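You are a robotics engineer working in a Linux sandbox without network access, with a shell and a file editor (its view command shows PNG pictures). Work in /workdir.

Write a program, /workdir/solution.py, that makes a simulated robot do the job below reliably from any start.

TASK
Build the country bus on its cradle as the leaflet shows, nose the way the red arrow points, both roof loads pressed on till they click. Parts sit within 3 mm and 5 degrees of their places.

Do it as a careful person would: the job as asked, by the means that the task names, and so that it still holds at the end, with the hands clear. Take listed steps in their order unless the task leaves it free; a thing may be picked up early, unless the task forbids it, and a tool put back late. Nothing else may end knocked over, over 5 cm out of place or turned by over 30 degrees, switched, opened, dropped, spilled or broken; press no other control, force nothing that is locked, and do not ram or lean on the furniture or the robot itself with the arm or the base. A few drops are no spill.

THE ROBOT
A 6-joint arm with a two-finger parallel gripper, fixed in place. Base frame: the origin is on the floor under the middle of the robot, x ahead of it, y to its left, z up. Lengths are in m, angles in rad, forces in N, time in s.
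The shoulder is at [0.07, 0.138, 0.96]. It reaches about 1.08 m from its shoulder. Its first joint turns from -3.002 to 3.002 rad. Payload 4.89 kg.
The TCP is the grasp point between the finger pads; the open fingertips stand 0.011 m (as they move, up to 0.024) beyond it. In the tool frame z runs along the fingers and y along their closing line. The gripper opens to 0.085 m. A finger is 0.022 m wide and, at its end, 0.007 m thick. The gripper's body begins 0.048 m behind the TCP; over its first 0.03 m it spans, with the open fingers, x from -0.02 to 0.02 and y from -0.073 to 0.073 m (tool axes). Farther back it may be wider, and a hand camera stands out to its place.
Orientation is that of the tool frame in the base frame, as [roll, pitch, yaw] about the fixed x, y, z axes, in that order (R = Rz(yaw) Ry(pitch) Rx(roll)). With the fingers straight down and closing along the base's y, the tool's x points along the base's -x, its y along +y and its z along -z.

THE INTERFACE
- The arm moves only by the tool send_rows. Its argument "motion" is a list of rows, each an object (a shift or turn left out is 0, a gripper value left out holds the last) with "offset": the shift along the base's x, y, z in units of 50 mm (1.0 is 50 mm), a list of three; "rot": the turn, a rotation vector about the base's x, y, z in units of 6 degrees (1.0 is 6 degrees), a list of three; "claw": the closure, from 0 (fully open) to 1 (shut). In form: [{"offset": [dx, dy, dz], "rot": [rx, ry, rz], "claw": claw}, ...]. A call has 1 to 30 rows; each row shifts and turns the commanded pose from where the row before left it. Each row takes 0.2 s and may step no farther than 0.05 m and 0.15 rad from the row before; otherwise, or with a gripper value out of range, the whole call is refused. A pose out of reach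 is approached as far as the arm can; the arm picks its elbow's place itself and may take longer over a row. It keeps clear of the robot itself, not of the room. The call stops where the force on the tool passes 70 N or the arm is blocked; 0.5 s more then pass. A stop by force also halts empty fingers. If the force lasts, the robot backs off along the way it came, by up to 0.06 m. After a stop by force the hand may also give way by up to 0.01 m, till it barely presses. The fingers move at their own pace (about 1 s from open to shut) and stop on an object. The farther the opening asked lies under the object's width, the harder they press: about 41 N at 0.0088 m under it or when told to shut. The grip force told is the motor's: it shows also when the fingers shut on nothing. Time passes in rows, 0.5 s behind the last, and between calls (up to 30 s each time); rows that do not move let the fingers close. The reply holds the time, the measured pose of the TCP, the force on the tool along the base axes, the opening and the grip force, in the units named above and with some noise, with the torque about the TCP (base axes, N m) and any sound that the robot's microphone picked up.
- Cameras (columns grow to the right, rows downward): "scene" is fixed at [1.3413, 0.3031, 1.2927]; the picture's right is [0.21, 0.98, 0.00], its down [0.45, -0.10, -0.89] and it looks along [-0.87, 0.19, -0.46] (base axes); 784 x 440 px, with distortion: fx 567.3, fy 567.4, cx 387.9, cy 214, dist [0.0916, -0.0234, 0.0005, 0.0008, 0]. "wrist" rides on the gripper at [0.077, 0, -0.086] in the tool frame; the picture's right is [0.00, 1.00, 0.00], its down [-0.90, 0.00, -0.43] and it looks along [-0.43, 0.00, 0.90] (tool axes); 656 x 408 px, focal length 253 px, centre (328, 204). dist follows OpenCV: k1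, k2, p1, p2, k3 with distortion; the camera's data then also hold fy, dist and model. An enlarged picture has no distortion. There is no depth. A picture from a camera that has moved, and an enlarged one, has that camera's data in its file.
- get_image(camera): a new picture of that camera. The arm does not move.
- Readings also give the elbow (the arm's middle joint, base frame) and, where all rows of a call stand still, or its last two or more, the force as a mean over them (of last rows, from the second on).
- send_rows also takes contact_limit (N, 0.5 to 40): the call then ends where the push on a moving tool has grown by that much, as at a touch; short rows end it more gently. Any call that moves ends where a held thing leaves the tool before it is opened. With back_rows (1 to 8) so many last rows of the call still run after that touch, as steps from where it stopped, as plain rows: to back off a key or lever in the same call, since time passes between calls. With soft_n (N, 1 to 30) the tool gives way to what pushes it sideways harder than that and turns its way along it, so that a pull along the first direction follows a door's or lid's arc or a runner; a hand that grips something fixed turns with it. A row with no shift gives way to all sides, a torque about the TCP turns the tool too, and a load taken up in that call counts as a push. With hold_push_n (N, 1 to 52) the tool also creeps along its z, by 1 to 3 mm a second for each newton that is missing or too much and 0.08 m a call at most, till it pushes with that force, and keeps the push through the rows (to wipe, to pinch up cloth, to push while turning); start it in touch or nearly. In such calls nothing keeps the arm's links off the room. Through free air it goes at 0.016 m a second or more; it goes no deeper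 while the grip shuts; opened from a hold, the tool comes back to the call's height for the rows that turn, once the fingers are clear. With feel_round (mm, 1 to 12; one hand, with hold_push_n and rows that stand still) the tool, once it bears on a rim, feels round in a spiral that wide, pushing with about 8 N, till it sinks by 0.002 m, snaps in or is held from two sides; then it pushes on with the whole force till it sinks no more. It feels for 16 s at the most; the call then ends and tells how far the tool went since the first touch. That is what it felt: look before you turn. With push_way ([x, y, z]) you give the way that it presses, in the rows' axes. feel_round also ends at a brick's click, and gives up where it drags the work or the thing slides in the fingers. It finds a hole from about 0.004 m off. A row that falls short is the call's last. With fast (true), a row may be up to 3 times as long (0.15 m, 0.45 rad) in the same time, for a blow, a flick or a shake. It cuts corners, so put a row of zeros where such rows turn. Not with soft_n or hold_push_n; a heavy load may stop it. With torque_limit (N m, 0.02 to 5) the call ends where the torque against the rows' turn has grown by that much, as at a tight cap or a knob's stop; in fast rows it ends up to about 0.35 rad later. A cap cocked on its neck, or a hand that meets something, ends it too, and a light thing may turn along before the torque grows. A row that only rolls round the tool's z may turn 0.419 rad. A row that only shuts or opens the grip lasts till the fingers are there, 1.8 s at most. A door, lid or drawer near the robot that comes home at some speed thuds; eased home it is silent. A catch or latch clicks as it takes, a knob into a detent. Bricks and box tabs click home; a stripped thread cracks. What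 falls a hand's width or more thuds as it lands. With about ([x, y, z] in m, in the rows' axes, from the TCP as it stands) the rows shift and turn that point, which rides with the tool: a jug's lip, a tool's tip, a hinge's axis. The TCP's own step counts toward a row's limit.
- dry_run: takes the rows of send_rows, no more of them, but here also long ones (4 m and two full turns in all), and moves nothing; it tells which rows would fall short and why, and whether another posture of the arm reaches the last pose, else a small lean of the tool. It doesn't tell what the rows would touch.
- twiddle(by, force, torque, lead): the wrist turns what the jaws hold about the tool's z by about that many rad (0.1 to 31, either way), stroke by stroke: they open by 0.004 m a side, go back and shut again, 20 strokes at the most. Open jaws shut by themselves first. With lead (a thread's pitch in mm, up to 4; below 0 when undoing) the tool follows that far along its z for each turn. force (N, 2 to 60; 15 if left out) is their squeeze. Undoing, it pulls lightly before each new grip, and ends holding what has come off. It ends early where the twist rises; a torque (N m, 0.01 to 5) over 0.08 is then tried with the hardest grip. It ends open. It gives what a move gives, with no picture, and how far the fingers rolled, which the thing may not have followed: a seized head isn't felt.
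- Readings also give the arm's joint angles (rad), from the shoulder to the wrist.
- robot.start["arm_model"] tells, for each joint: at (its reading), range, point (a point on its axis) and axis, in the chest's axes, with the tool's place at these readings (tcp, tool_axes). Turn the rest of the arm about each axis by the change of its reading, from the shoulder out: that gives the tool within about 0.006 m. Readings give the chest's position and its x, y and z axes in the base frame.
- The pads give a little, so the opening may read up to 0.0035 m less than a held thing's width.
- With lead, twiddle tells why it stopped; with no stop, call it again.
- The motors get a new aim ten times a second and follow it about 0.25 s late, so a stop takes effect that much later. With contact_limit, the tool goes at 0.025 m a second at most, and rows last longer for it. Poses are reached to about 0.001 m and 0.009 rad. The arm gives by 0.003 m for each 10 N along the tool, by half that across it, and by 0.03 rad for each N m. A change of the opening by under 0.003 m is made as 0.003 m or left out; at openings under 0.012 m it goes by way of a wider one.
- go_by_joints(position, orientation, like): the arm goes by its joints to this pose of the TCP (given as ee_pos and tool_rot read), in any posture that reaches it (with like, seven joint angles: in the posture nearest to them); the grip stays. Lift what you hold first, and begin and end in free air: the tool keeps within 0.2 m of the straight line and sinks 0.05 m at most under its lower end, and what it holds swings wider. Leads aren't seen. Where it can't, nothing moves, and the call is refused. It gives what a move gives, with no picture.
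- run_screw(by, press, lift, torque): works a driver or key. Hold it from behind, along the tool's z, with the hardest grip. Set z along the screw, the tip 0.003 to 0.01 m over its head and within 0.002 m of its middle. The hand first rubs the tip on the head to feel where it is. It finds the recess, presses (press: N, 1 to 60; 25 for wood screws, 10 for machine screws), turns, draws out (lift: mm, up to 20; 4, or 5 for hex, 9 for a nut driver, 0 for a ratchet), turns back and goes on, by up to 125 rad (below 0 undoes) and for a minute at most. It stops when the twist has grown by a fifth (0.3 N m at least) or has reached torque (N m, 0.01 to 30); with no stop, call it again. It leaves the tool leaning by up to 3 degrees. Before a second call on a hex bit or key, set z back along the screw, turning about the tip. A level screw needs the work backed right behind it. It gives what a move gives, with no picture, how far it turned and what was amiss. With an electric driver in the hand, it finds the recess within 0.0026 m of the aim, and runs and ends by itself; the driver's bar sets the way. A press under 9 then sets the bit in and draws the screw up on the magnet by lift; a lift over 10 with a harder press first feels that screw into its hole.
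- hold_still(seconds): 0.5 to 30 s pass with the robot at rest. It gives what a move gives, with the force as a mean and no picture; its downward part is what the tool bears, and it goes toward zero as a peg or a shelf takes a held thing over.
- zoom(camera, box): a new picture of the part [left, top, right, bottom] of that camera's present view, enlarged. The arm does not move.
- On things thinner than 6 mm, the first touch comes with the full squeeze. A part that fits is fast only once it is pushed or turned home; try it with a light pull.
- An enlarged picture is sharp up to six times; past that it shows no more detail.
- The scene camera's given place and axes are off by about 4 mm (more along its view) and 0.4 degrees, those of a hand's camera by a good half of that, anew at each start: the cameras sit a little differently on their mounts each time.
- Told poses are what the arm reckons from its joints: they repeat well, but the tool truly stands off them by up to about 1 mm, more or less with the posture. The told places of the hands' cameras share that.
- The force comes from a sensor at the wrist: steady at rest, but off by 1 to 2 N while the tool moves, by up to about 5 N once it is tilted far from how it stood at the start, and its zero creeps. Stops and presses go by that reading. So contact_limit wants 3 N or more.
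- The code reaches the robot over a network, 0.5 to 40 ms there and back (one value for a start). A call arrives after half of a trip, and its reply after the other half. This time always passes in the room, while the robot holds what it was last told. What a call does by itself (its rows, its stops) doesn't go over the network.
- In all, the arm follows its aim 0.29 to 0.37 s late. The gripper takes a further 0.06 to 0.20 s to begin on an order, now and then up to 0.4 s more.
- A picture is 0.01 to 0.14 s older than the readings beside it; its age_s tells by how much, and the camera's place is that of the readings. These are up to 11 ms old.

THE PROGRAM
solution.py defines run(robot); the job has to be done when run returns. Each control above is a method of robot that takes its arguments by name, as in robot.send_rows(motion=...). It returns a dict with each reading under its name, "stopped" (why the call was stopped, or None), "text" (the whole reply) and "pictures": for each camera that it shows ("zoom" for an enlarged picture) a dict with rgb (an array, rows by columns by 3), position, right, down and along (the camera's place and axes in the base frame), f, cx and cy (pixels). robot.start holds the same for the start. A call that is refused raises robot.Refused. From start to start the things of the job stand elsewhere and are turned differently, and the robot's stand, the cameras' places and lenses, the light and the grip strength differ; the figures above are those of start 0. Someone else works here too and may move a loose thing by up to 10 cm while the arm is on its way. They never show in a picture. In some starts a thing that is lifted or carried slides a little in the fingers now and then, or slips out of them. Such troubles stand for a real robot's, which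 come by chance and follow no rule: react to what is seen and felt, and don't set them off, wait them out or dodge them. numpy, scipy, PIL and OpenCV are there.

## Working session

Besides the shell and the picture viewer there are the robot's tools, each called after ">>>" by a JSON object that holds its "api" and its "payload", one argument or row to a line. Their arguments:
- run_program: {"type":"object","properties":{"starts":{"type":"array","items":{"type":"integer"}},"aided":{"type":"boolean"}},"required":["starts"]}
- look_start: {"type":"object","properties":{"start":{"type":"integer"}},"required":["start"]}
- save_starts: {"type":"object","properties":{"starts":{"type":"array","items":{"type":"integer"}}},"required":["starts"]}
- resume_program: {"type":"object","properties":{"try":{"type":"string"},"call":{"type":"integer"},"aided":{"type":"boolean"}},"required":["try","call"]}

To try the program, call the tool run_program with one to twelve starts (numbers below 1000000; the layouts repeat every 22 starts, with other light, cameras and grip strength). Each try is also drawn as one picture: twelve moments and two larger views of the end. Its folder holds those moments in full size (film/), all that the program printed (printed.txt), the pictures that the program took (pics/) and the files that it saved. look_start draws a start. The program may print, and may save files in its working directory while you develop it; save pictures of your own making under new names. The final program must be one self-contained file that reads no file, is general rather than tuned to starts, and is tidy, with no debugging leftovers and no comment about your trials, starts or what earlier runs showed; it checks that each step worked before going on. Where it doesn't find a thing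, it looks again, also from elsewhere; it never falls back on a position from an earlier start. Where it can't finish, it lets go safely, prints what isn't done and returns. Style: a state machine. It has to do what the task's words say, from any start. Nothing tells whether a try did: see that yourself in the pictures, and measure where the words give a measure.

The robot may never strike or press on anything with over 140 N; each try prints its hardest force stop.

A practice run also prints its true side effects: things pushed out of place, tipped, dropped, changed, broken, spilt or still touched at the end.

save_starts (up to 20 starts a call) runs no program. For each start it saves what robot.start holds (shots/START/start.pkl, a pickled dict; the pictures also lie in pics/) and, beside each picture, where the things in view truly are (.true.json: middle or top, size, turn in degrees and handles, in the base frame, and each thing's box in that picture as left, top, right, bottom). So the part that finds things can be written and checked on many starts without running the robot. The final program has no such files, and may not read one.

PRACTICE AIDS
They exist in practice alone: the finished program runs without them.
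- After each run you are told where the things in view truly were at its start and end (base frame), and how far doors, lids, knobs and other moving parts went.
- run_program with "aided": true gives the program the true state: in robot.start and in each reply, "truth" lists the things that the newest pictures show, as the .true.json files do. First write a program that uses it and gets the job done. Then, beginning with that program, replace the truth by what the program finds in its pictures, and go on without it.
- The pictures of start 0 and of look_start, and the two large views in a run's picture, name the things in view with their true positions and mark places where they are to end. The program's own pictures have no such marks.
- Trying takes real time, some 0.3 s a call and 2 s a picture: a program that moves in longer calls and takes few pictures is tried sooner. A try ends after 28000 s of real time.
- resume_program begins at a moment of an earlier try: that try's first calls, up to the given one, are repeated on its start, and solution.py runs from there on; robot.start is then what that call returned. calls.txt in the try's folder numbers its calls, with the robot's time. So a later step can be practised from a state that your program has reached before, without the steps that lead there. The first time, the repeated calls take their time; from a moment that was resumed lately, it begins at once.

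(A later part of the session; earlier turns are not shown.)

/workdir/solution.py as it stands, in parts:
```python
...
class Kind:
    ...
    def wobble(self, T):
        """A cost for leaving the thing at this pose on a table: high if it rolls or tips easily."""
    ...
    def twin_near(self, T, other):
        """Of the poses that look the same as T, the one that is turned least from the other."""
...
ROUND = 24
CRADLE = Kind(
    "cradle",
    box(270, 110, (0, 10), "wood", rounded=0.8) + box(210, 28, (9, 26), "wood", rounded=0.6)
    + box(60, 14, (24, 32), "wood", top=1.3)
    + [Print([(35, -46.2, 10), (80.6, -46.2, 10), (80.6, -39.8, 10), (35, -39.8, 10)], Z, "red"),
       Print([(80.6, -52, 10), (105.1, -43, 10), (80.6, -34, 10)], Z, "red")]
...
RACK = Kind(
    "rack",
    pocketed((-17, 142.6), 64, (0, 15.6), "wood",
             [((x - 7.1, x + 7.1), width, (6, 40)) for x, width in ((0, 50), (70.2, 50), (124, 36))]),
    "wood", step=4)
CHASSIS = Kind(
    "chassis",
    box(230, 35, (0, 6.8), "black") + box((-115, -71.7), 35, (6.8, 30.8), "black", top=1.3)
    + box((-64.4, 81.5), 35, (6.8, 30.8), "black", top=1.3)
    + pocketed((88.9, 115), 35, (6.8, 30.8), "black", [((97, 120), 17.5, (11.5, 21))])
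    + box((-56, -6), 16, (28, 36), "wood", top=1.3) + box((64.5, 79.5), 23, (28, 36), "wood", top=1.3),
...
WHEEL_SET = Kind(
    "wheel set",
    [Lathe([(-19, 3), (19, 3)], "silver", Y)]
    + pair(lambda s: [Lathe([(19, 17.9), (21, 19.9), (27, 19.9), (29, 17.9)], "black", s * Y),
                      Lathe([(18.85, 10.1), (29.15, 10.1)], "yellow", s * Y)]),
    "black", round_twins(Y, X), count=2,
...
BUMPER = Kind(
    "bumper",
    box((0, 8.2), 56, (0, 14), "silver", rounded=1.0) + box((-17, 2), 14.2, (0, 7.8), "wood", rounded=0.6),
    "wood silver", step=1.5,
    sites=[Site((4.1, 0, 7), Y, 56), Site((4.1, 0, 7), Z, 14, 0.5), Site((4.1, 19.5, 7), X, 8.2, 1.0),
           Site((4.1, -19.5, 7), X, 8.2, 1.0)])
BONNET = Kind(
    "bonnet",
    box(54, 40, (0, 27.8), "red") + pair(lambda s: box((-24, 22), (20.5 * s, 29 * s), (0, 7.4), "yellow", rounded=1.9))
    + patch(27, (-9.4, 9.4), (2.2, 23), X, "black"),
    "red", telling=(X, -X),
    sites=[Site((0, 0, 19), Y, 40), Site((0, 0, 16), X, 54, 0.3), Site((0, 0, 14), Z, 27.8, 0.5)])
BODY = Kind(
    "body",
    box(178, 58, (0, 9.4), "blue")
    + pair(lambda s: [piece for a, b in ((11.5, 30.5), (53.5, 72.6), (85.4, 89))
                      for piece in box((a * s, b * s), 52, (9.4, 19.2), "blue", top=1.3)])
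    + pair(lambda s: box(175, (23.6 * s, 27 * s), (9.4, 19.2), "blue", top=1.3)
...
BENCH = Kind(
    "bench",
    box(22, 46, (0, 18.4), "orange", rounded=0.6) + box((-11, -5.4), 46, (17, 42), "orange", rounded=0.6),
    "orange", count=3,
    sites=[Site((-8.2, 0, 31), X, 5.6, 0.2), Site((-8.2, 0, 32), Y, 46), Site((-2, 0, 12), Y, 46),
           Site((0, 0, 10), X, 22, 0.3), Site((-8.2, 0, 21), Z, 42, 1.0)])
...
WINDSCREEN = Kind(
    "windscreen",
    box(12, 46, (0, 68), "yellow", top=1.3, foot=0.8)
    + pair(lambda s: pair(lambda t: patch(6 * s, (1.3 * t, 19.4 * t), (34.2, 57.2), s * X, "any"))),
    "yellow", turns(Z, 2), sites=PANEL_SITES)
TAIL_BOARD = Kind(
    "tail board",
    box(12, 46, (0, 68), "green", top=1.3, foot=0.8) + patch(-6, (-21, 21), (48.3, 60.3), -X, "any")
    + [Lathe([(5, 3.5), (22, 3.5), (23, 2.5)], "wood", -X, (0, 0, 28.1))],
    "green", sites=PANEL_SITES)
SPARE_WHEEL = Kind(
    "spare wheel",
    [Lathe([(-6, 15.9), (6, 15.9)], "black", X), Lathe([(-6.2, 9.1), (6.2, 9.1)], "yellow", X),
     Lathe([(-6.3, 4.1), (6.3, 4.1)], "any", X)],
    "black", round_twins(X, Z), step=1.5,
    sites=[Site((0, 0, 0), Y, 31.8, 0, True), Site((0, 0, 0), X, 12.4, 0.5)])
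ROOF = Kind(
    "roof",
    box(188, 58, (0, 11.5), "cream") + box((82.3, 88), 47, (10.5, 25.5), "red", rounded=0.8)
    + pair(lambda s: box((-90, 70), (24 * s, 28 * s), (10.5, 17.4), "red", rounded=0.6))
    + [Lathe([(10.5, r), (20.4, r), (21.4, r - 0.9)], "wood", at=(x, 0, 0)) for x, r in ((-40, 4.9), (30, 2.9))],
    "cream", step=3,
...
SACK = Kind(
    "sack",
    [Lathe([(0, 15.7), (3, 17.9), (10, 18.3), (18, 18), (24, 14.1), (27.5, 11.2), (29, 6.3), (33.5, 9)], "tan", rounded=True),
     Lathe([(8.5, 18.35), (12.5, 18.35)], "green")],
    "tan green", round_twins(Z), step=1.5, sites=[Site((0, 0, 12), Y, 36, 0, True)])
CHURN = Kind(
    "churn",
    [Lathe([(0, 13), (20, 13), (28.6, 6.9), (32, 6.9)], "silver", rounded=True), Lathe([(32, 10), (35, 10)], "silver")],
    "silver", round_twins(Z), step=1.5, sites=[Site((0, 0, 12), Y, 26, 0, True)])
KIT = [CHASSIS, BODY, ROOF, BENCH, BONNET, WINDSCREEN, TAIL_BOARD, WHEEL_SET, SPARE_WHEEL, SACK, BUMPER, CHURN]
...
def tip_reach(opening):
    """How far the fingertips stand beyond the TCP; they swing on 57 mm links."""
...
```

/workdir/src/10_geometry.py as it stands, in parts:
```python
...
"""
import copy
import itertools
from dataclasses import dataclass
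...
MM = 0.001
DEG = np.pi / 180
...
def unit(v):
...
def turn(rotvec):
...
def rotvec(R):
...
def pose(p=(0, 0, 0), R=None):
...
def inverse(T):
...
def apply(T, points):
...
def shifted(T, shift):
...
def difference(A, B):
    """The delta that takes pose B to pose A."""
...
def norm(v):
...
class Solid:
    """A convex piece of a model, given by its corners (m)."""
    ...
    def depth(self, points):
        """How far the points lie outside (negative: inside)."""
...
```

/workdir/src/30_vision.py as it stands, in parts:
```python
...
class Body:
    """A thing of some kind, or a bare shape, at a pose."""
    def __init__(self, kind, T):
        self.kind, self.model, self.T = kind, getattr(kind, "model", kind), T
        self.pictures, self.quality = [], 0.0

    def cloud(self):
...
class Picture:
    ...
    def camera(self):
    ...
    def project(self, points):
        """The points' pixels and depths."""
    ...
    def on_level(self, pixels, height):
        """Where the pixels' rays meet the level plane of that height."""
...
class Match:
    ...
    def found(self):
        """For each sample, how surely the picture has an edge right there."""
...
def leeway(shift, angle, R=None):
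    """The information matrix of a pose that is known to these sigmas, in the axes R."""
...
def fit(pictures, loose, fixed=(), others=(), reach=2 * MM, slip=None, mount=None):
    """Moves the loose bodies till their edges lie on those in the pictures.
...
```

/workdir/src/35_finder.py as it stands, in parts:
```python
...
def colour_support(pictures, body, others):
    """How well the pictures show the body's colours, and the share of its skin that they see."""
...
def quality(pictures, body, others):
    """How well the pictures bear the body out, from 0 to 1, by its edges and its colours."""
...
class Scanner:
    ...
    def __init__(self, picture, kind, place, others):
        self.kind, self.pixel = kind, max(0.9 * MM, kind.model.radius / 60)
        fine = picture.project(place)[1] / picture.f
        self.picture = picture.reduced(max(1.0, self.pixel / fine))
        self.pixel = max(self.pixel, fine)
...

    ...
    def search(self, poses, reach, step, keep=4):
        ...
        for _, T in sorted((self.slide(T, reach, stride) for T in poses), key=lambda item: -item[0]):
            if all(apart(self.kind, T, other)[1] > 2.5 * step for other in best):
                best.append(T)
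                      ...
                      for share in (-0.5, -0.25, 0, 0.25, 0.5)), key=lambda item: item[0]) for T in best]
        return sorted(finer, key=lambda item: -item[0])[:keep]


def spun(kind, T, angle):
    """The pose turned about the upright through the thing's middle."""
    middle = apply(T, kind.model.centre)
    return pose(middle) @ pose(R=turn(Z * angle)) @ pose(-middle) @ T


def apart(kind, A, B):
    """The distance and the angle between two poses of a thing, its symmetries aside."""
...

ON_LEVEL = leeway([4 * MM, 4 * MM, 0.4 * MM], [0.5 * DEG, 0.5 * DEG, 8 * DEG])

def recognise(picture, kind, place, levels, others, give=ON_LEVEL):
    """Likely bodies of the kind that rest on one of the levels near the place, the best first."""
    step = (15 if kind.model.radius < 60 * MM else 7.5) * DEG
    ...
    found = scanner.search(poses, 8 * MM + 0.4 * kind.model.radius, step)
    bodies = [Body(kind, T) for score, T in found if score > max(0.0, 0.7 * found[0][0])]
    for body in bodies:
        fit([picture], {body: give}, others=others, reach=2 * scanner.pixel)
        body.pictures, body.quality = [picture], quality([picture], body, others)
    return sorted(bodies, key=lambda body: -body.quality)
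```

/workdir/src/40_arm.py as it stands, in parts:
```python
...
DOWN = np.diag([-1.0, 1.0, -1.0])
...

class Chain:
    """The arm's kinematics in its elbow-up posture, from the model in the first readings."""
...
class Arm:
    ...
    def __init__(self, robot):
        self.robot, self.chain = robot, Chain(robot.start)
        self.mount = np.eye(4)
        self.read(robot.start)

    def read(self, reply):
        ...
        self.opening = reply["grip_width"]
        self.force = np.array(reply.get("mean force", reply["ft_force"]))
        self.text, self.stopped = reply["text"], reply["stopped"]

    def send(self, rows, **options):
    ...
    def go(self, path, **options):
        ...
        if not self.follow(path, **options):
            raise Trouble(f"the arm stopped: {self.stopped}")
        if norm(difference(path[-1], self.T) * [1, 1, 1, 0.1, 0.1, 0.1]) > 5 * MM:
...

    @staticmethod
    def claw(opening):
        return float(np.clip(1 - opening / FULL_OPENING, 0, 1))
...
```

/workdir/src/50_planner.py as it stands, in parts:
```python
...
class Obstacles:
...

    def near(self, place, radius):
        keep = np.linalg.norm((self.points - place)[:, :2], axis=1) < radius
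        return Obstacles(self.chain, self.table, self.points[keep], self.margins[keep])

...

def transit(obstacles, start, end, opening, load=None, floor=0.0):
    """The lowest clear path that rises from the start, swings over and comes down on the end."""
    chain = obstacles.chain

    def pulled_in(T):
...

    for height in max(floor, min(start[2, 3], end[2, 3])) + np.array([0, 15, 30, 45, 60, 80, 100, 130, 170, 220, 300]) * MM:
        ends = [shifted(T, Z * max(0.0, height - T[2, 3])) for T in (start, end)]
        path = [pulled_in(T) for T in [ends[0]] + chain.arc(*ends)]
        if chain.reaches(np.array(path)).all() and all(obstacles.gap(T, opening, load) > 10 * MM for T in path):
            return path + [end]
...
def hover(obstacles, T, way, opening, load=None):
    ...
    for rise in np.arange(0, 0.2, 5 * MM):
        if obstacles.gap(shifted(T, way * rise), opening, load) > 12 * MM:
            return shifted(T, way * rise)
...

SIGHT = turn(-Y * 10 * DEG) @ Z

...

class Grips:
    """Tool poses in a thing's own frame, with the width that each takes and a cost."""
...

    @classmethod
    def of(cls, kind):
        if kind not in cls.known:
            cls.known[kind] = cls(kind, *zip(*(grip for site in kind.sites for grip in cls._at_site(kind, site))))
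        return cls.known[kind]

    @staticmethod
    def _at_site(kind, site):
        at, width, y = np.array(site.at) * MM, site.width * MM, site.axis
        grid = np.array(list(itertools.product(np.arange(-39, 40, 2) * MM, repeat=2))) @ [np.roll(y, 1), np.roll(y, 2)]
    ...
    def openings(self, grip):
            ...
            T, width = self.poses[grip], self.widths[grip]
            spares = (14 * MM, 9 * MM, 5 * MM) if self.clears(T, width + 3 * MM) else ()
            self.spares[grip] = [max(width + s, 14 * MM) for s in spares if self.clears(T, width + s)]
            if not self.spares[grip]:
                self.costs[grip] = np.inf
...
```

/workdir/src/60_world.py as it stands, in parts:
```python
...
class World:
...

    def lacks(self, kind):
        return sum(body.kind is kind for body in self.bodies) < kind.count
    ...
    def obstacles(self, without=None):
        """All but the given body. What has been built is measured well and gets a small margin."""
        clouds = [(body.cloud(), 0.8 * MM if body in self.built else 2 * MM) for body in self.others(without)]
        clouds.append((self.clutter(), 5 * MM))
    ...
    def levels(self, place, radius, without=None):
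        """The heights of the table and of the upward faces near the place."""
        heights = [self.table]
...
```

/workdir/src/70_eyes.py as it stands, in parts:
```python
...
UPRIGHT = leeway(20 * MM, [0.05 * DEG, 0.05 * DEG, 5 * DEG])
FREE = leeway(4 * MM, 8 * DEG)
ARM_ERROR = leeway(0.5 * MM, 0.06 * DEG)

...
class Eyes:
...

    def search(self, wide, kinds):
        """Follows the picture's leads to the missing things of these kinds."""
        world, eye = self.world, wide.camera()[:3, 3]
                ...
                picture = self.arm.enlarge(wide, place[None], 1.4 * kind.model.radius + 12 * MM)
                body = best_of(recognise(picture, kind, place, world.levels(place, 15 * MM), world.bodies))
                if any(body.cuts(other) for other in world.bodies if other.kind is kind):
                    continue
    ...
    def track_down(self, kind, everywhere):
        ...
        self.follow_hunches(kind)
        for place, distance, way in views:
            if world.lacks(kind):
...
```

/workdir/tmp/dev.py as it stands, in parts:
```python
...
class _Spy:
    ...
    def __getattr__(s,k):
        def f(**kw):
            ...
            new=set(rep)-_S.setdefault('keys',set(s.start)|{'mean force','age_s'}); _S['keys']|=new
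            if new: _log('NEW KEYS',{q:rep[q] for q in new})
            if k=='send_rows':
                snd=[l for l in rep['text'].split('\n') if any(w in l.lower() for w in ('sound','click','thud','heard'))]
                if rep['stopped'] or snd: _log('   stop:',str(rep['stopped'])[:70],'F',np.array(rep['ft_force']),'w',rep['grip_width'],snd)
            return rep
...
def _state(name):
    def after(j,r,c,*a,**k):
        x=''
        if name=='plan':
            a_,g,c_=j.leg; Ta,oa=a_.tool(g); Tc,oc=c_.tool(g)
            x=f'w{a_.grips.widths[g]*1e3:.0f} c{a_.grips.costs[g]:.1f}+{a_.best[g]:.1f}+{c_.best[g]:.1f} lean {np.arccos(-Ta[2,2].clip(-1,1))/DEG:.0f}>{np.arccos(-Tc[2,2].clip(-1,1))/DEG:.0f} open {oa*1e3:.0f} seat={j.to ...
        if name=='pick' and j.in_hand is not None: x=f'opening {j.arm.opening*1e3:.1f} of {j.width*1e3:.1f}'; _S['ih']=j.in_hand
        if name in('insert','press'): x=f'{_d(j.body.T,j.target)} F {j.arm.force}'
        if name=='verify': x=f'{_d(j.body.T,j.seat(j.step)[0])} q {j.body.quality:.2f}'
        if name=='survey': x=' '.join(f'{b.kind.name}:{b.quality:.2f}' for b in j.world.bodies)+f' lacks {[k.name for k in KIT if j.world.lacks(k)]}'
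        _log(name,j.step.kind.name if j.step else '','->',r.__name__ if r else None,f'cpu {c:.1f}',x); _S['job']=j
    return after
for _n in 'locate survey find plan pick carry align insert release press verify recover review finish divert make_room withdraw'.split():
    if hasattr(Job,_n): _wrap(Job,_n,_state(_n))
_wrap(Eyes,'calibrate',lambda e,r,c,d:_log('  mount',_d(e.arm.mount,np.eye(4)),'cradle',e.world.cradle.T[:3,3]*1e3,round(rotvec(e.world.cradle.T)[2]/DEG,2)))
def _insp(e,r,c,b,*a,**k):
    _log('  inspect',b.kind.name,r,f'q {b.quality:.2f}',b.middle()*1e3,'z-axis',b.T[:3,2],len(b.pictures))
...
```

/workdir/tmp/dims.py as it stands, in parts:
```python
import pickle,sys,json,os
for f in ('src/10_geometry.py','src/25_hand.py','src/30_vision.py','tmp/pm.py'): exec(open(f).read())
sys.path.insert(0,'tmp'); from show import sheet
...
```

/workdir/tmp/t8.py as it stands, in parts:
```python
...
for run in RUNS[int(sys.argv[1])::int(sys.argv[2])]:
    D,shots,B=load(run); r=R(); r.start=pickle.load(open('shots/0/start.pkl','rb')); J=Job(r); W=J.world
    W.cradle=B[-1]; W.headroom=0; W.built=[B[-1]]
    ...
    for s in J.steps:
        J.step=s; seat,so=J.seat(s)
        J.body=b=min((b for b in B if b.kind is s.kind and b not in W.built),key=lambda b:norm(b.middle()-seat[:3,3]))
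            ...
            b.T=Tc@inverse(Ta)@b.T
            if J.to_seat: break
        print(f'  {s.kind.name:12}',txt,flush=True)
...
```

```bash
cd /workdir
python3 - <<'E'
def sub(p,a,b):
    s=open(p).read(); assert s.count(a)>=1,(p,a); open(p,'w').write(s.replace(a,b,1))
p='src/40_arm.py'
sub(p,'''        self.force = np.array(reply.get("mean force", reply["ft_force"]))
        self.text, self.stopped = reply["text"], reply["stopped"]
''','''        self.stopped = reply["stopped"]
        self.heard += " " + str(reply.get("heard", ""))
''')
sub(p,'''        self.mount = np.eye(4)
        self.read''','''        self.mount, self.heard = np.eye(4), ""
        self.read''')
sub(p,'''    @staticmethod
    def claw''','''    def clicked(self):
        """Whether a click has been heard since this was last asked."""
        heard, self.heard = self.heard, ""
        return "snap" in heard or "click" in heard

    @staticmethod
    def claw''')
p='src/50_planner.py'
sub(p,"obstacles.gap(T, opening, load) > 10 * MM for T in path","obstacles.gap(T, opening, load) > spare for T in path")
sub(p,'''def transit(obstacles, start, end, opening, load=None, floor=0.0):
    """The lowest clear path that rises from the start, swings over and comes down on the end."""
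    chain = obstacles.chain
''','''def transit(obstacles, start, end, opening, load=None):
    """The lowest clear path that rises from the start, swings over and comes down on the end."""
    chain, spare = obstacles.chain, 10 * MM if load is None else 18 * MM
''')
sub(p,"max(floor, min(start[2, 3], end[2, 3]))","min(start[2, 3], end[2, 3])")
sub(p,"if obstacles.gap(shifted(T, way * rise), opening, load) > 12 * MM:","if obstacles.gap(shifted(T, way * rise), opening, load) > (12 * MM if load is None else 18 * MM):")
sub(p,'''    @staticmethod
    def _at_site''','''    @classmethod
    def as_held(cls, kind, in_hand, width):
        """The one grip in which the thing is held now."""
        grips = cls(kind, [inverse(in_hand)], [width], [0.0])
        grips.spares[0] = openings_for(width)
        return grips

    @staticmethod
    def _at_site''')
sub(p,'''            spares = (14 * MM, 9 * MM, 5 * MM) if self.clears(T, width + 3 * MM) else ()
            self.spares[grip] = [max(width + s, 14 * MM) for s in spares if self.clears(T, width + s)]
''','''            closes = self.clears(T, width + 3 * MM)
            self.spares[grip] = [opening for opening in openings_for(width) if closes and self.clears(T, opening)]
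''')
sub(p,'''class Grips:''','''def openings_for(width):
    return [max(width + spare * MM, 14 * MM) for spare in (14, 9, 5)]


class Grips:''')
p='src/35_finder.py'
sub(p,'''ON_LEVEL = leeway''','''def leaning_poses(kind, place, level):
    """The kind tipped out of its rests in all directions, with its lowest corner on the level."""
    for T in resting_poses(kind, place, level, 30 * DEG):
        axes = [axis for axis in T[:3, :3].T if abs(axis[2]) < 0.7]
        for axis, angle in itertools.product(axes[:2], (-40, -20, 20, 40)):
            tipped = spun(kind, T, angle * DEG, axis)
            if apart(kind, tipped, T)[1] > 10 * DEG:
                yield shifted(tipped, Z * (level - apply(tipped, kind.model.corners)[:, 2].min()))


FREE = leeway(4 * MM, 8 * DEG)
ON_LEVEL = leeway''')
sub(p,'''def spun(kind, T, angle):
    """The pose turned about the upright through the thing's middle."""
    middle = apply(T, kind.model.centre)
    return pose(middle) @ pose(R=turn(Z * angle)) @ pose(-middle) @ T
''','''def spun(kind, T, angle, axis=Z):
    """The pose turned about an axis through the thing's middle."""
    middle = apply(T, kind.model.centre)
    return pose(middle) @ pose(R=turn(axis * angle)) @ pose(-middle) @ T
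''')
sub(p,'''    bodies = [Body(kind, T) for score, T in found if score > max(0.0, 0.7 * found[0][0])]
    for body in bodies:
        fit([picture], {body: give}, others=others, reach=2 * scanner.pixel)
        body.pictures, body.quality = [picture], quality([picture], body, others)
    return sorted(bodies, key=lambda body: -body.quality)
''','''    return scanner.bodies(found, give)


def recognise_leaning(picture, kind, place, levels, others):
    """The like for a thing that leans on something."""
    scanner = Scanner(picture, kind, place, others)
    pixel = picture.project(place)[0]
    poses = [T for level in levels for T in leaning_poses(kind, picture.on_level(pixel, level + 15 * MM), level)]
    return scanner.bodies(scanner.search(poses, 8 * MM + 0.4 * kind.model.radius, 30 * DEG, 6), FREE)
''')
sub(p,'''        return sorted(finer, key=lambda item: -item[0])[:keep]
''','''        return sorted(finer, key=lambda item: -item[0])[:keep]

    def bodies(self, found, give):
        """The better of the scored poses as bodies that are fitted to the full picture."""
        bodies = [Body(self.kind, T) for score, T in found if score > max(0.0, 0.7 * found[0][0])]
        for body in bodies:
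            fit([self.full], {body: give}, others=self.others, reach=2 * self.pixel)
            body.quality = quality([self.full], body, self.others)
        return bodies
''')
sub(p,'''        fine = picture.project(place)[1] / picture.f
''','''        self.full, self.others = picture, others
        fine = picture.project(place)[1] / picture.f
''')
sub(p,'near the place, the best first."""','near the place."""')
sub(p,"if all(apart(self.kind, T, other)[1] > 2.5 * step for other in best):","if all(apart(self.kind, T, other)[1] > min(2.5 * step, 37 * DEG) for other in best):")
p='src/60_world.py'
sub(p,"0.8 * MM if body in self.built","1.0 * MM if body in self.built")
sub(p,'''    def lacks(self, kind):''','''    def loose(self):
        return [body for body in self.bodies if body.kind in KIT and body not in self.built]

    def lacks(self, kind):''')
sub('src/30_vision.py',"self.pictures, self.quality = [], 0.0","self.quality = 0.0")
p='src/70_eyes.py'; s=open(p).read()
s=s.replace("FREE = leeway(4 * MM, 8 * DEG)\n","IN_SEAT = leeway([0.7 * MM, 0.7 * MM, 0.25 * MM], 0.6 * DEG)\n")
s=s.replace('''    def search(self, wide, kinds):
        """Follows the picture's leads to the missing things of these kinds."""''','''    def search(self, wide, kinds, leaning=False):
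        """Follows the picture's leads to the missing things of these kinds."""''')
s=s.replace('''                body = best_of(recognise(picture, kind, place, world.levels(place, 15 * MM), world.bodies))
''','''                levels = world.levels(place, 15 * MM)
                body = best_of(recognise(picture, kind, place, levels, world.bodies))
                if leaning and body.quality < SURE:
                    body = best_of([body] + recognise_leaning(picture, kind, place, levels[:2], world.bodies))
''')
i=s.index('        for place, distance, way in views:')
s=s[:i]+'''        for count, (place, distance, way) in enumerate(views):
            if world.lacks(kind):
                with contextlib.suppress(NoRoom):
                    self.search(self.look_at(place, distance, [way]), [kind], leaning=count > 0)
                    self.follow_hunches(kind)

    def inspect(self, body):
        """Takes a close look at a loose body and corrects its pose; tells whether it is there.

        A body that does not show well as lying flat gets a second look from another side.
        """
        kind, world, pictures = body.kind, self.world, []
        others, rivals = world.others(body), [Body(kind, body.T)]
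        wanted = slants(body.T, 0.7, kind.telling) if kind.telling else slants(world.cradle.T, 0.5)
        levels = world.levels(body.middle(), 15 * MM, body)
        for give, enough in ((ON_LEVEL, 0.62), (FREE, LIKELY)):
            wide = self.look_at(body.middle(), 0.17 + 0.8 * kind.model.radius, wanted, kind.model.radius + 10 * MM)
            pictures.append(self.arm.enlarge(wide, body.cloud(), 20 * MM))
            rivals += recognise(pictures[-1], kind, body.middle(), levels, others)
            if give is FREE and best_of(rivals).quality < SURE:
                rivals += recognise_leaning(pictures[-1], kind, body.middle(), levels[:2], others)
            for rival in rivals:
                fit(pictures, {rival: give}, others=others, reach=2 * MM if give is ON_LEVEL else 4 * MM)
                rival.quality = quality(pictures, rival, others)
            best = best_of(rivals)
            if best.quality > enough and (give is FREE or self.lies_flat(best, levels)):
                body.T, body.quality = best.T, best.quality
                self.recheck(wide, body)
                return True
            if colour_support(pictures, best, others)[0] < 0.35:
                break
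            across = wide.camera()[:3, 0]
            wanted = slants(np.eye(3), 0.6, (across, -across))
        return False

    @staticmethod
    def lies_flat(body, levels):
        """Whether the body is in one of its rests on one of the levels."""
        ups = np.array([rest[2, :3] @ body.kind.twins[:, :3, :3] for rest in body.kind.rests]).reshape(-1, 3)
        upright = (ups @ body.T[2, :3]).max() > np.cos((8 if len(body.kind.twins) >= ROUND else 2) * DEG)
        return upright and np.abs(np.array(levels) - body.cloud()[:, 2].min()).min() < 1.5 * MM

    def recheck(self, wide, known):
        """Forgets the loose bodies, other than the known one, that the picture shows to be gone."""
        world, eye = self.world, wide.camera()[:3, 3]
        clutter = cKDTree(world.clutter())
        for body in world.loose():
            if body is not known and norm(body.middle() - eye) < 0.4 \\
                    and clutter.query(np.linspace(eye, body.middle(), 40))[0].min() > 15 * MM + body.model.radius / 2:
                colours, seen = colour_support([wide], body, world.bodies)
                if seen > 0.12 and colours < 0.3:
                    world.forget(body)

    def register(self, pictures, without=None, give=IN_SEAT):
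        """Sets the pictures' standpoints by the cradle; returns the built parts' poses as they show."""
        world = self.world
        copies = {body: Body(body.kind, body.T) for body in world.built[1:] if body is not without}
        rest = [body for body in world.bodies if body not in copies]
        fit(pictures, dict.fromkeys(copies.values(), give), [world.cradle], rest, 1.5 * MM, ARM_ERROR)
        return {body: copy.T for body, copy in copies.items()}

    def measure(self, body, give):
        """Fits a body at the cradle to a picture from where the arm stands.

        Returns that picture and the built parts' poses.
        """
        wide = self.arm.picture()
        picture = self.arm.enlarge(wide, body.cloud(), 15 * MM)
        built = self.register([wide, picture], body)
        fit([picture], {body: give}, others=self.world.bodies, reach=2 * MM)
        body.quality = quality([picture], body, self.world.bodies)
        return picture, built

    def measure_held(self, body):
        """The like for the body in the fingers, which may have slid or swung between them."""
        tool, others, expected = self.arm.T, self.world.others(body), body.T
        picture, built = self.measure(body, leeway([2 * MM, 0.8 * MM, 2 * MM], np.array([0.5, 4, 0.5]) * DEG, tool))
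        if body.quality > 0.72 and apart(body.kind, body.T, expected)[0] < 2 * MM:
            return built
        picture = self.arm.enlarge(self.arm.picture(), body.cloud(), 30 * MM)
        picture.shot.slip = self.slip
        body.quality = quality([picture], body, others) + 0.04
        for swings, slides in (((0, -12, 12), (0, 5, 11)), ((-90, -65, -45, -28, 28, 45, 65, 90), (0, 8))):
            for swing, slide in itertools.product(swings, slides):
                moved = shifted(tool @ pose(R=turn(Y * swing * DEG)) @ inverse(tool) @ expected, -Z * slide * MM)
                rival = Body(body.kind, moved)
                fit([picture], {rival: leeway([5 * MM, 0.8 * MM, 5 * MM], np.array([1, 10, 1]) * DEG, tool)},
                    others=others, reach=4 * MM)
                rival.quality = quality([picture], rival, others)
                if rival.quality > body.quality:
                    body.T, body.quality = rival.T, rival.quality
            if body.quality > LIKELY:
                break
        return built

    def look_over_bus(self):
        """The built parts' poses and how well their colours show, from three sides."""
        world, pictures = self.world, []
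        middle = apply(world.cradle.T, 70 * MM * Z)
        side = Y * np.sign(world.cradle.T[:3, 1] @ (middle - self.arm.chain.base))
        for way in slants(world.cradle.T, 1.0, (side + X, side, side - X)):
            wide = self.look_at(middle, 0.27, [way], 0.14)
            pictures.append(self.arm.enlarge(wide, np.vstack([body.cloud() for body in world.built]), 5 * MM))
        poses = self.register(pictures, give=leeway(1.5 * MM, 2 * DEG))
        return {body: (T, *colour_support(pictures, Body(body.kind, T), world.others(body))) for body, T in poses.items()}
'''
s=s.replace('''        picture = self.arm.enlarge(self.arm.picture(), body.cloud(), 30 * MM)
        picture.shot.slip = self.slip
''','''        picture = self.arm.enlarge(wide, body.cloud(), 30 * MM)
''').replace('''        picture, built = self.measure(body, leeway([2''','''        wide, built = self.measure(body, leeway([2''').replace('''        return picture, built
''','''        return wide, built
''')
open(p,'w').write(s)
sub('src/10_geometry.py','import copy\n','import contextlib\nimport copy\n')
sub('src/40_arm.py','''class Chain:''','''class NoRoom(Trouble):
    """The planner has found no clear way; nothing has moved."""


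class Chain:''')
s=open('src/50_planner.py').read().replace('raise Trouble(','raise NoRoom('); open('src/50_planner.py','w').write(s)
E
cat > src/80_job.py <<'E'


# ---------------------------------------------------------------- the leaflet

@dataclass
class Step:
    """A part's seat in its support's frame (mm), and the way out of it to where the part is free (mm)."""
    kind: Kind
    support: Kind
    at: tuple
    standoff: np.ndarray
    wants_click: bool = False
    body: Body = None
    tries: int = 0


def leaflet():
    return [Step(CHASSIS, CRADLE, (0, 0, 26), 9 * Z),
            Step(WHEEL_SET, CHASSIS, (-68, 0, 10), 44 * Z),
            Step(WHEEL_SET, CHASSIS, (85, 0, 10), 44 * Z),
            Step(BUMPER, CHASSIS, (115, 0, 11.7), 21 * X),
            Step(BONNET, CHASSIS, (87.4, 0, 30.8), 10 * Z),
            Step(BODY, CHASSIS, (-31, 0, 30.8), 10 * Z),
            Step(BENCH, BODY, (-42, 0, 9.4), 24 * Z),
            Step(BENCH, BODY, (0, 0, 9.4), 24 * Z),
            Step(BENCH, BODY, (42, 0, 9.4), 24 * Z),
            Step(TAIL_BOARD, BODY, (-79, 0, 9.4), 24 * Z),
            Step(WINDSCREEN, BODY, (79, 0, 9.4), 24 * Z),
            Step(SPARE_WHEEL, TAIL_BOARD, (-12, 0, 28.1), -21 * X),
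            Step(ROOF, BODY, (0, 0, 72), 9 * Z),
            Step(SACK, ROOF, (-40, 0, 11.5), 13 * Z, wants_click=True),
            Step(CHURN, ROOF, (30, 0, 11.5), 13 * Z, wants_click=True)]


# ---------------------------------------------------------------- the job

MOST_TRIES, MOST_TROUBLES = 20, 80
SQUEEZE, PLAY, TOUCH = 10 * MM, 0.5 * MM, 5.0


@dataclass
class Hold:
    """What is in the fingers and where it is to go."""
    in_hand: np.ndarray
    width: float
    goal: Stance
    target: np.ndarray
    to_seat: bool
    fumbles: int = 0

    def tool(self, shift=np.zeros(3)):
        """The tool's pose that has the part at its target, or that far off it."""
        return shifted(self.target, shift) @ inverse(self.in_hand)


class Job:
    """The state machine. Each state is a method that does one thing, checks it and returns the next state.

        locate > survey > find > plan > pick > carry > align > insert > release > (press) > verify > find ...
        ... find > review > finish

    A part that can't go to its seat in one grip is carried to the table, and find takes it up again.
    Any trouble leads to recover.
    """

    def __init__(self, robot):
        self.robot, self.arm, self.steps = robot, Arm(robot), leaflet()
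        self.world = self.eyes = self.step = self.body = self.leg = self.hold = None
        self.troubles = 0

    def run(self):
        state = self.locate
        while state:
            try:
                state = state()
            except (Trouble, self.robot.Refused) as trouble:
                print(f"{state.__name__}: {trouble}")
                self.troubles += 1
                state = self.recover if self.troubles < MOST_TROUBLES else self.finish

    # -------- what the states share

    def undone(self):
        return [step for step in self.steps if step.body is None or step.body not in self.world.built]

    def support(self, step):
        return next(body for body in self.world.bodies if body.kind is step.support)

    def seat(self, step):
        """The pose in which the leaflet has the step's part."""
        below = next((other for other in self.steps if other.kind is step.support), None)
        return (self.seat(below) if below else self.world.cradle.T) @ pose(np.array(step.at) * MM)

    def standoff(self, step):
        return self.world.cradle.T[:3, :3] @ step.standoff * MM

    def seated(self, step, T):
        distance, angle = apart(step.kind, T, self.seat(step))
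        return distance < 2.4 * MM and angle < 4 * DEG

    def holds(self):
        return self.hold is not None and self.arm.opening > max(self.hold.width - 0.7 * SQUEEZE, 1.5 * MM)

    def check_hold(self):
        if not self.holds():
            raise Trouble(f"the {self.body.kind.name} has left the fingers")

    def stops(self, grips):
        """Stances on free parts of the table, where the body can be left and taken anew."""
        kind, world, stops = self.body.kind, self.world, []
        for rank, spot in enumerate(world.free_spots(self.body, 3)):
            obstacles = world.obstacles(self.body).near(np.r_[spot, 0])
            for T in resting_poses(kind, spot, world.table, 30 * DEG):
                stops.append(Stance(grips, T, obstacles, 5 * MM * Z, 0.2 * rank + kind.wobble(T)))
        return stops

    # -------- getting to know the table

    def locate(self):
        """Finds the cradle, which gives the table's height and the middle of the work."""
        self.world = World(self.arm.chain)
        self.eyes = Eyes(self.arm, self.world)
        self.world.cradle = self.eyes.locate_cradle()
        if self.world.cradle is None:
            print("The cradle is nowhere to be seen.")
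            return self.finish
        self.world.add(self.world.cradle)
        self.eyes.calibrate(0.46)
        return self.survey

    def survey(self):
        """Maps the table from high up; after that the arm may come down among the things."""
        self.eyes.survey()
        self.world.headroom = 0.0
        for kind in [RACK] + KIT:
            self.eyes.follow_hunches(kind)
        self.eyes.calibrate(0.24)
        self.world.built.append(self.world.cradle)
        return self.find

    # -------- one part

    def find(self):
        """Picks the leaflet's next step and takes a close look at a part for it."""
        world = self.world
        if not self.undone():
            return self.review
        self.step = step = self.undone()[0]
        step.tries += 1
        if step.tries > MOST_TRIES:
            return self.finish
        for kind in list(world.lost):
            self.eyes.track_down(kind, everywhere=False)
        if world.lacks(step.kind):
            self.eyes.track_down(step.kind, everywhere=True)
        loose = [body for body in world.loose() if body.kind is step.kind]
        if not loose:
            print(f"The {step.kind.name} is nowhere to be seen.")
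            return self.finish
        self.body = min(loose, key=lambda body: norm(body.middle() - self.seat(step)[:3, 3]))
        if not self.eyes.inspect(self.body):
            world.forget(self.body)
        if world.lost:
            return self.find
        if self.seated(step, self.body.T):
            return self.press if step.wants_click else self.accept
        return self.plan

    def plan(self):
        """Chooses a grip that serves all the way to the seat, or else the first leg of a way by the table."""
        body, seat, standoff = self.body, self.seat(self.step), self.standoff(self.step)
        grips, obstacles = Grips.of(body.kind), self.world.obstacles(body)
        off = body.middle() - apply(seat, body.model.centre)
        half_in = norm(np.cross(off, unit(standoff))) < 4 * MM and norm(off) < norm(standoff)
        start = Stance(grips, body.T, obstacles.near(body.middle()), standoff - off if half_in else np.zeros(3))
        goal = Stance(grips, seat, obstacles.near(seat[:3, 3]), standoff)
        cost, self.leg = best_route(grips, start, [], goal)
        if cost > REGRASP_COST + 2:
            cost, self.leg = best_route(grips, start, self.stops(grips), goal)
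        return self.pick if self.leg else self.make_room

    def make_room(self):
        """Plans to move a loose part that hems in the wanted one to a free spot."""
        wanted, tree = self.body, cKDTree(self.body.cloud())
        gaps = {body: tree.query(body.cloud())[0].min() for body in self.world.loose() if body is not wanted}
        for self.body in sorted(gaps, key=gaps.get):
            if gaps[self.body] < 40 * MM and self.eyes.inspect(self.body):
                grips = Grips.of(self.body.kind)
                start = Stance(grips, self.body.T, self.world.obstacles(self.body).near(self.body.middle()))
                for stop in sorted(self.stops(grips), key=lambda s: s.cost + (s.best + start.best + grips.costs).min())[:8]:
                    self.leg = best_route(grips, start, [], stop)[1]
                    if self.leg:
                        return self.pick
        raise Trouble(f"there is no way to take the {wanted.kind.name}")

    def pick(self):
        """Goes over the part, makes sure that it still lies there, and grips it."""
        arm, world, body = self.arm, self.world, self.body
        start, grip, goal = self.leg
        (tool, opening), width, planned = start.tool(grip), start.grips.widths[grip], body.T
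        over = hover(world.obstacles(), tool, way_out(tool), opening)
        arm.go(transit(world.obstacles(), arm.T, over, max(opening, arm.opening)), opening=opening)
        wide = arm.picture()
        picture = arm.enlarge(wide, body.cloud(), 12 * MM)
        now = Body(body.kind, planned)
        fit([picture], {now: ON_LEVEL}, others=world.others(body), reach=2 * MM)
        distance, angle = apart(body.kind, now.T, planned)
        if distance > 3 * MM or angle > 5 * DEG or quality([picture], now, world.others(body)) < 0.5 * body.quality:
            raise Trouble(f"the {body.kind.name} is not where it was")
        self.eyes.recheck(wide, body)
        if world.lost:
            return self.find
        body.T, tool = now.T, now.T @ inverse(planned) @ tool
        if not arm.feel(tool, TOUCH) and norm(arm.T[:3, 3] - tool[:3, 3]) > 2 * MM:
            raise Trouble(f"the fingers met something on their way to the {body.kind.name}")
        arm.set_opening(width - SQUEEZE)
        if not max(width - 4 * MM, 2 * MM) < arm.opening < width + 2.5 * MM:
            arm.set_opening(opening)
            raise Trouble(f"the fingers did not close on the {body.kind.name}")
        in_hand = inverse(arm.T) @ body.T
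        to_seat = body.kind is self.step.kind and self.seated(self.step, goal.T)
        self.hold = Hold(in_hand, width, goal, goal.tool(grip)[0] @ start.grips_frame(grip), to_seat)
        arm.go([shifted(arm.T, start.standoff if start.standoff.any() else 12 * MM * Z)], pace=5 * MM)
        return self.carry

    def carry(self):
        """Takes the part to a pose just clear of its goal."""
        arm, hold, obstacles = self.arm, self.hold, self.world.obstacles(self.body)
        self.check_hold()
        load, standoff = Solid(apply(hold.in_hand, self.body.model.corners), ""), hold.goal.standoff
        over = hover(obstacles, hold.tool(standoff + 6 * MM * unit(standoff)), Z, hold.width, load)
        arm.go(transit(obstacles, arm.T, over, hold.width, load), pace=0.03)
        return self.align

    def align(self):
        """Measures the part in the hand against its goal, and lines it up at the standoff."""
        arm, body, hold = self.arm, self.body, self.hold
        for _ in range(6):
            self.check_hold()
            body.T = arm.T @ hold.in_hand
            built = self.eyes.measure_held(body)
            if body.quality < DOUBTFUL:
                raise Trouble(f"the {body.kind.name} does not show in the fingers")
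            hold.in_hand, hold.target = inverse(arm.T) @ body.T, body.kind.twin_near(hold.goal.T, body.T)
            support = self.support(self.step)
            if hold.to_seat and support in built:
                drift = (apply(built[support] @ inverse(support.T), hold.target[:3, 3]) - hold.target[:3, 3]) * [1, 1, 0]
                hold.target = shifted(hold.target, unit(drift) * max(0.0, norm(drift) - PLAY))
            if not arm.chain.reaches(hold.tool()) or hold.goal.obstacles.gap(hold.tool(), hold.width) < -MM:
                return self.divert
            distance, angle = apart(body.kind, shifted(hold.target, hold.goal.standoff), body.T)
            if distance < MM and angle < 1.2 * DEG:
                return self.insert
            ready = hold.tool(hold.goal.standoff)
            above = shifted(ready, Z * max(0.0, arm.T[2, 3] - ready[2, 3]))
            if not arm.feel(above if angle > 6 * DEG or norm((ready - arm.T)[:2, 3]) > 3 * MM and distance > 12 * MM
                            and norm(difference(above, arm.T)[:3]) > 3 * MM else ready, TOUCH):
                raise Trouble(f"the {body.kind.name} was held up on its way down")
        raise Trouble(f"the {body.kind.name} can't be lined up")

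    def insert(self):
        """Moves the part home by feel, and lets go only where it has come to its depth."""
        arm, body, hold = self.arm, self.body, self.hold
        out = unit(hold.goal.standoff)
        allowed = 4 * MM if self.step.wants_click or not hold.to_seat else 1.2 * MM
        arm.clicked()
        for limit in (TOUCH, 2 * TOUCH):
            arm.feel(hold.tool(-out * (2 * MM if out[2] > 0.5 else 0.8 * MM)), limit, 2.5 * MM)
            body.T = arm.T @ hold.in_hand
            if not self.holds() or (body.T - hold.target)[:3, 3] @ out < allowed:
                return self.release
        arm.follow([hold.tool(hold.goal.standoff)], 5 * MM)
        raise Trouble(f"the {body.kind.name} does not go in")

    def release(self):
        """Opens the fingers as far as there is room and takes the hand clear."""
        arm, hold, obstacles = self.arm, self.hold, self.world.obstacles(self.body)
        openings = openings_for(hold.width)
        opening = next((o for o in openings if obstacles.gap(arm.T, o) > 0.5 * MM), openings[-1])
        self.hold, way = None, way_out(arm.T)
        arm.set_opening(opening)
        arm.go([hover(self.world.obstacles(), shifted(arm.T, 30 * MM * way), way, opening)], pace=0.012)
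        if not hold.to_seat:
            return self.find
        self.step.wants_click &= not arm.clicked()
        return self.verify

    def verify(self):
        """Looks whether the part sits in its seat; one that doesn't is taken as loose again."""
        self.eyes.measure(self.body, leeway(1.5 * MM, 2 * DEG))
        if self.body.quality < DOUBTFUL or not self.seated(self.step, self.body.T):
            return self.find
        return self.press if self.step.wants_click else self.accept

    def press(self):
        """Pushes a roof load down with the closed fingertips, harder each time, till it clicks."""
        arm, body, obstacles = self.arm, self.body, self.world.obstacles()
        top = np.r_[body.middle()[:2], body.cloud()[:, 2].max()]
        tool = fingertips_on(self.world.obstacles(body), arm.T, top)
        arm.go(transit(obstacles, arm.T, shifted(tool, 15 * MM * Z), arm.opening), opening=0.0)
        arm.set_opening(0.0)
        arm.clicked()
        for limit in (15, 28, 40):
            arm.feel(shifted(tool, -25 * MM * Z), limit, 2.5 * MM)
            if arm.clicked():
                self.step.wants_click = False
                break
        else:
            arm.send([{}] * 15, hold_push_n=52)
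            self.step.wants_click = not arm.clicked()
        arm.go([shifted(tool, 30 * MM * Z)], pace=0.012)
        if self.step.wants_click:
            raise Trouble(f"the {body.kind.name} has not clicked")
        return self.verify

    def accept(self):
        """Counts the part as built."""
        self.step.body, self.body.T = self.body, self.seat(self.step)
        self.world.built.append(self.body)
        print(f"The {self.body.kind.name} is in place.")
        return self.find

    # -------- trouble, and the end

    def recover(self):
        """Gets the hand clear and goes on from what it holds."""
        arm, hold = self.arm, self.hold
        if not self.world.built:
            return self.locate
        if self.holds():
            hold.fumbles += 1
            arm.follow([shifted(arm.T, 15 * MM * Z)], 5 * MM)
            return self.carry if hold.fumbles < 3 else self.divert if hold.fumbles < 6 else self.lower
        self.hold = None
        if hold is not None:
            self.body.T = arm.T @ hold.in_hand
            self.world.forget(self.body)
        arm.follow([shifted(arm.T, 40 * MM * way_out(arm.T))], 0.01)
        return self.find

    def divert(self):
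        """Chooses a place on the table for a part that can't go to its goal as it is held."""
        hold = self.hold
        stops = self.stops(Grips.as_held(self.body.kind, hold.in_hand, hold.width))
        stop = min(stops, key=lambda stop: stop.settle(0) + stop.cost, default=None)
        if stop is None or np.isinf(stop.best[0]):
            return self.lower
        hold.goal, hold.target, hold.to_seat = stop, stop.tool(0)[0] @ hold.in_hand, False
        hold.fumbles += 1
        return self.carry if hold.fumbles < 8 else self.lower

    def lower(self):
        """As a last resort, lets the part down as it is held, over a free spot, till it touches."""
        arm, hold, world = self.arm, self.hold, self.world
        load = Solid(apply(hold.in_hand, self.body.model.corners), "")
        for spot in world.free_spots(self.body, 3):
            with contextlib.suppress(NoRoom):
                low = pose(np.r_[spot, world.table], arm.T[:3, :3])
                over = hover(world.obstacles(self.body), low, Z, hold.width, load)
                arm.follow(transit(world.obstacles(self.body), arm.T, over, hold.width, load), 0.03)
                break
        arm.feel(shifted(arm.T, Z * (world.table - arm.T[2, 3])), TOUCH)
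        self.body.T, hold.to_seat = arm.T @ hold.in_hand, False
        return self.release

    def review(self):
        """Looks the bus over; a part that is out of its seat is taken as loose again."""
        shown = self.eyes.look_over_bus()
        for step in self.steps:
            if step.body in shown:
                T, colours, seen = shown[step.body]
                if seen > 0.1 and (colours < 0.3 or not self.seated(step, T)):
                    step.body.T = T
                    self.world.built.remove(step.body)
        return self.find if self.undone() else self.finish

    def finish(self):
        """Lets go of anything that is still held, takes the hand clear and tells how the job stands."""
        with contextlib.suppress(Trouble, self.robot.Refused):
            if self.holds():
                self.lower()()
            self.arm.follow([shifted(self.arm.T, 60 * MM * Z)])
        undone = [step.kind.name for step in self.undone()]
        print("Not done: " + ", ".join(undone) if undone else "The bus is built.")


def run(robot):
    Job(robot).run()
E
python3 - <<'E'
def sub(p,a,b):
    s=open(p).read(); assert s.count(a)>=1,(p,a); open(p,'w').write(s.replace(a,b,1))
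p='src/80_job.py'
sub(p,'goal.tool(grip)[0] @ start.grips_frame(grip)','goal.tool(grip)[0] @ in_hand')
sub(p,'''            above = shifted(ready, Z * max(0.0, arm.T[2, 3] - ready[2, 3]))
            if not arm.feel(above if angle > 6 * DEG or norm((ready - arm.T)[:2, 3]) > 3 * MM and distance > 12 * MM
                            and norm(difference(above, arm.T)[:3]) > 3 * MM else ready, TOUCH):
''','''            above = shifted(ready, Z * max(0.0, arm.T[2, 3] - ready[2, 3]))
            aside = angle > 5 * DEG or norm((ready - arm.T)[:2, 3]) > 8 * MM
            if not arm.feel(above if aside else ready, TOUCH):
''')
p='src/50_planner.py'
sub(p,'''    def near(self, place, radius):
        keep = np.linalg.norm((self.points - place)[:, :2], axis=1) < radius
''','''    def near(self, place):
        """Those that can matter to a hand at that place."""
        keep = np.linalg.norm((self.points - place)[:, :2], axis=1) < 0.5
''')
sub(p,'''SIGHT = turn''','''def fingertips_on(obstacles, now, point):
    """A clear and nearly upright tool pose that has the closed fingertips on the point."""
    out = unit((point - obstacles.chain.base) * [1, 1, 0])
    for lean in np.array([0, 8, 16, 24]) * DEG:
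        axes = [turn(np.cross(out, Z) * lean) @ turn(Z * yaw * DEG) @ DOWN for yaw in range(0, 360, 15)]
        for R in sorted(axes, key=lambda R: norm(rotvec(R @ now[:3, :3].T))):
            T = pose(point - R[:, 2] * tip_reach(0), R)
            if obstacles.chain.solve(np.array([T, shifted(T, 40 * MM * Z)]))[1].min() > 0.1 and obstacles.gap(T, 0) > 5 * MM:
                return T
    raise NoRoom("there is no clear way to press there")


SIGHT = turn''')
p='tmp/dev.py'; s=open(p).read()
i=s.index('def _insp(')
s=s[:i]+'''_ez=Arm.enlarge
def _enl(self,*a):
    _S['pic']=_ez(self,*a); return _S['pic']
Arm.enlarge=_enl
def _insp(e,r,c,b,*a,**k):
    _log('  inspect',b.kind.name,r,f'q {b.quality:.2f}',b.middle()*1e3,'up',b.T[2,:3],f'cpu {c:.1f}')
    _overlay(_S['pic'],[b],e.world.bodies,'insp_'+b.kind.name)
_wrap(Eyes,'inspect',_insp)
def _meas(e,r,c,b,*a,**k):
    j=_S['job']
    _log('  held',f'q {b.quality:.2f}',_d(inverse(e.arm.T)@b.T,_S['ih'],np.eye(4)),'slip',_S['pic'].shot.slip[:3]*1e3,f'cpu {c:.1f}')
    _overlay(_S['pic'],[b]+e.world.built,e.world.bodies,'held_'+b.kind.name)
_wrap(Eyes,'measure_held',_meas)
def _rev(e,r,c):
    for b,(T,col,seen) in r.items(): _log('  review',b.kind.name,_d(b.kind.twin_near(T,b.T),b.T),f'col {col:.2f} seen {seen:.2f}')
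    _overlay(_S['pic'],[Body(b.kind,v[0]) for b,v in r.items()],[],'review')
_wrap(Eyes,'look_over_bus',_rev)
_wrap(World,'forget',lambda w,r,c,b:_log('  forget',b.kind.name,b.middle()*1e3))
_wrap(Eyes,'track_down',lambda e,r,c,k,everywhere:_log('  track_down',k.name,everywhere,'lacks',e.world.lacks(k),f'cpu {c:.1f}'))
def run(robot):
    Job(_Spy(robot)).run()
'''
s=s.replace("if name=='pick' and j.in_hand is not None: x=f'opening {j.arm.opening*1e3:.1f} of {j.width*1e3:.1f}'; _S['ih']=j.in_hand","if name=='pick' and j.hold is not None: x=f'opening {j.arm.opening*1e3:.1f} of {j.hold.width*1e3:.1f}'; _S['ih']=j.hold.in_hand")
s=s.replace("if name in('insert','press'): x=f'{_d(j.body.T,j.target)} F {j.arm.force}'","if name=='insert': x=f'{_d(j.body.T,j.hold.target,j.world.cradle.T)}'")
s=s.replace("x=f'{_d(j.body.T,j.seat(j.step)[0])} q {j.body.quality:.2f}'","x=f'{_d(j.body.kind.twin_near(j.body.T,j.seat(j.step)),j.seat(j.step))} q {j.body.quality:.2f}'; _overlay(_S['pic'],[j.body],j.world.bodies,'ver_'+j.body.kind.name)")
s=s.replace("if name=='plan':","if name=='plan' and j.leg:").replace(" seat={j.to_seat}"," seat={j.seated(j.step,c_.T)}")
s=s.replace("            if new: _log('NEW KEYS',{q:rep[q] for q in new})\n","")
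s=s.replace("str(rep['stopped'])[:70],'F'","str(rep['stopped']).replace('the force on the tool changed by as much as was asked','touch').replace('stopped in ','').split(';')[0][:90],kw.get('contact_limit'),'F'")
s=s.replace("divert make_room withdraw","divert make_room lower")
s=s.replace("        _log(name,j.step","        if name not in('align','carry','release','find') or (r.__name__ not in('insert','align','verify','plan')): _log(name,j.step")
s=s.replace("; _S['job']=j\n","\n        _S['job']=j\n")
open(p,'w').write(s)
E
sed -i 's/seat,so=J.seat(s)/seat=J.seat(s)/; s/J=Job(r); W=J.world/J=Job(r); W=J.world=World(J.arm.chain)/; s/if J.to_seat: break/if J.seated(s,c.T): break/' tmp/t8.py
./build.sh tmp/dev.py; python3 -m pyflakes solution.py 2>&1 | head; OMP_NUM_THREADS=1 python3 tmp/t8.py 1 10 | tail -3
```

```text
2344 solution.py
python3.13: No module named pyflakes
  roof          | 0.5s w58 c0.8+0.1+0.0 lean 0>0 sp14,14
  sack          | 2.4s w36 c0.4+0.1+0.1 lean 10>10 sp14,14
  churn         | 2.2s w26 c0.3+0.7+2.8 lean 30>60 sp14,14
```

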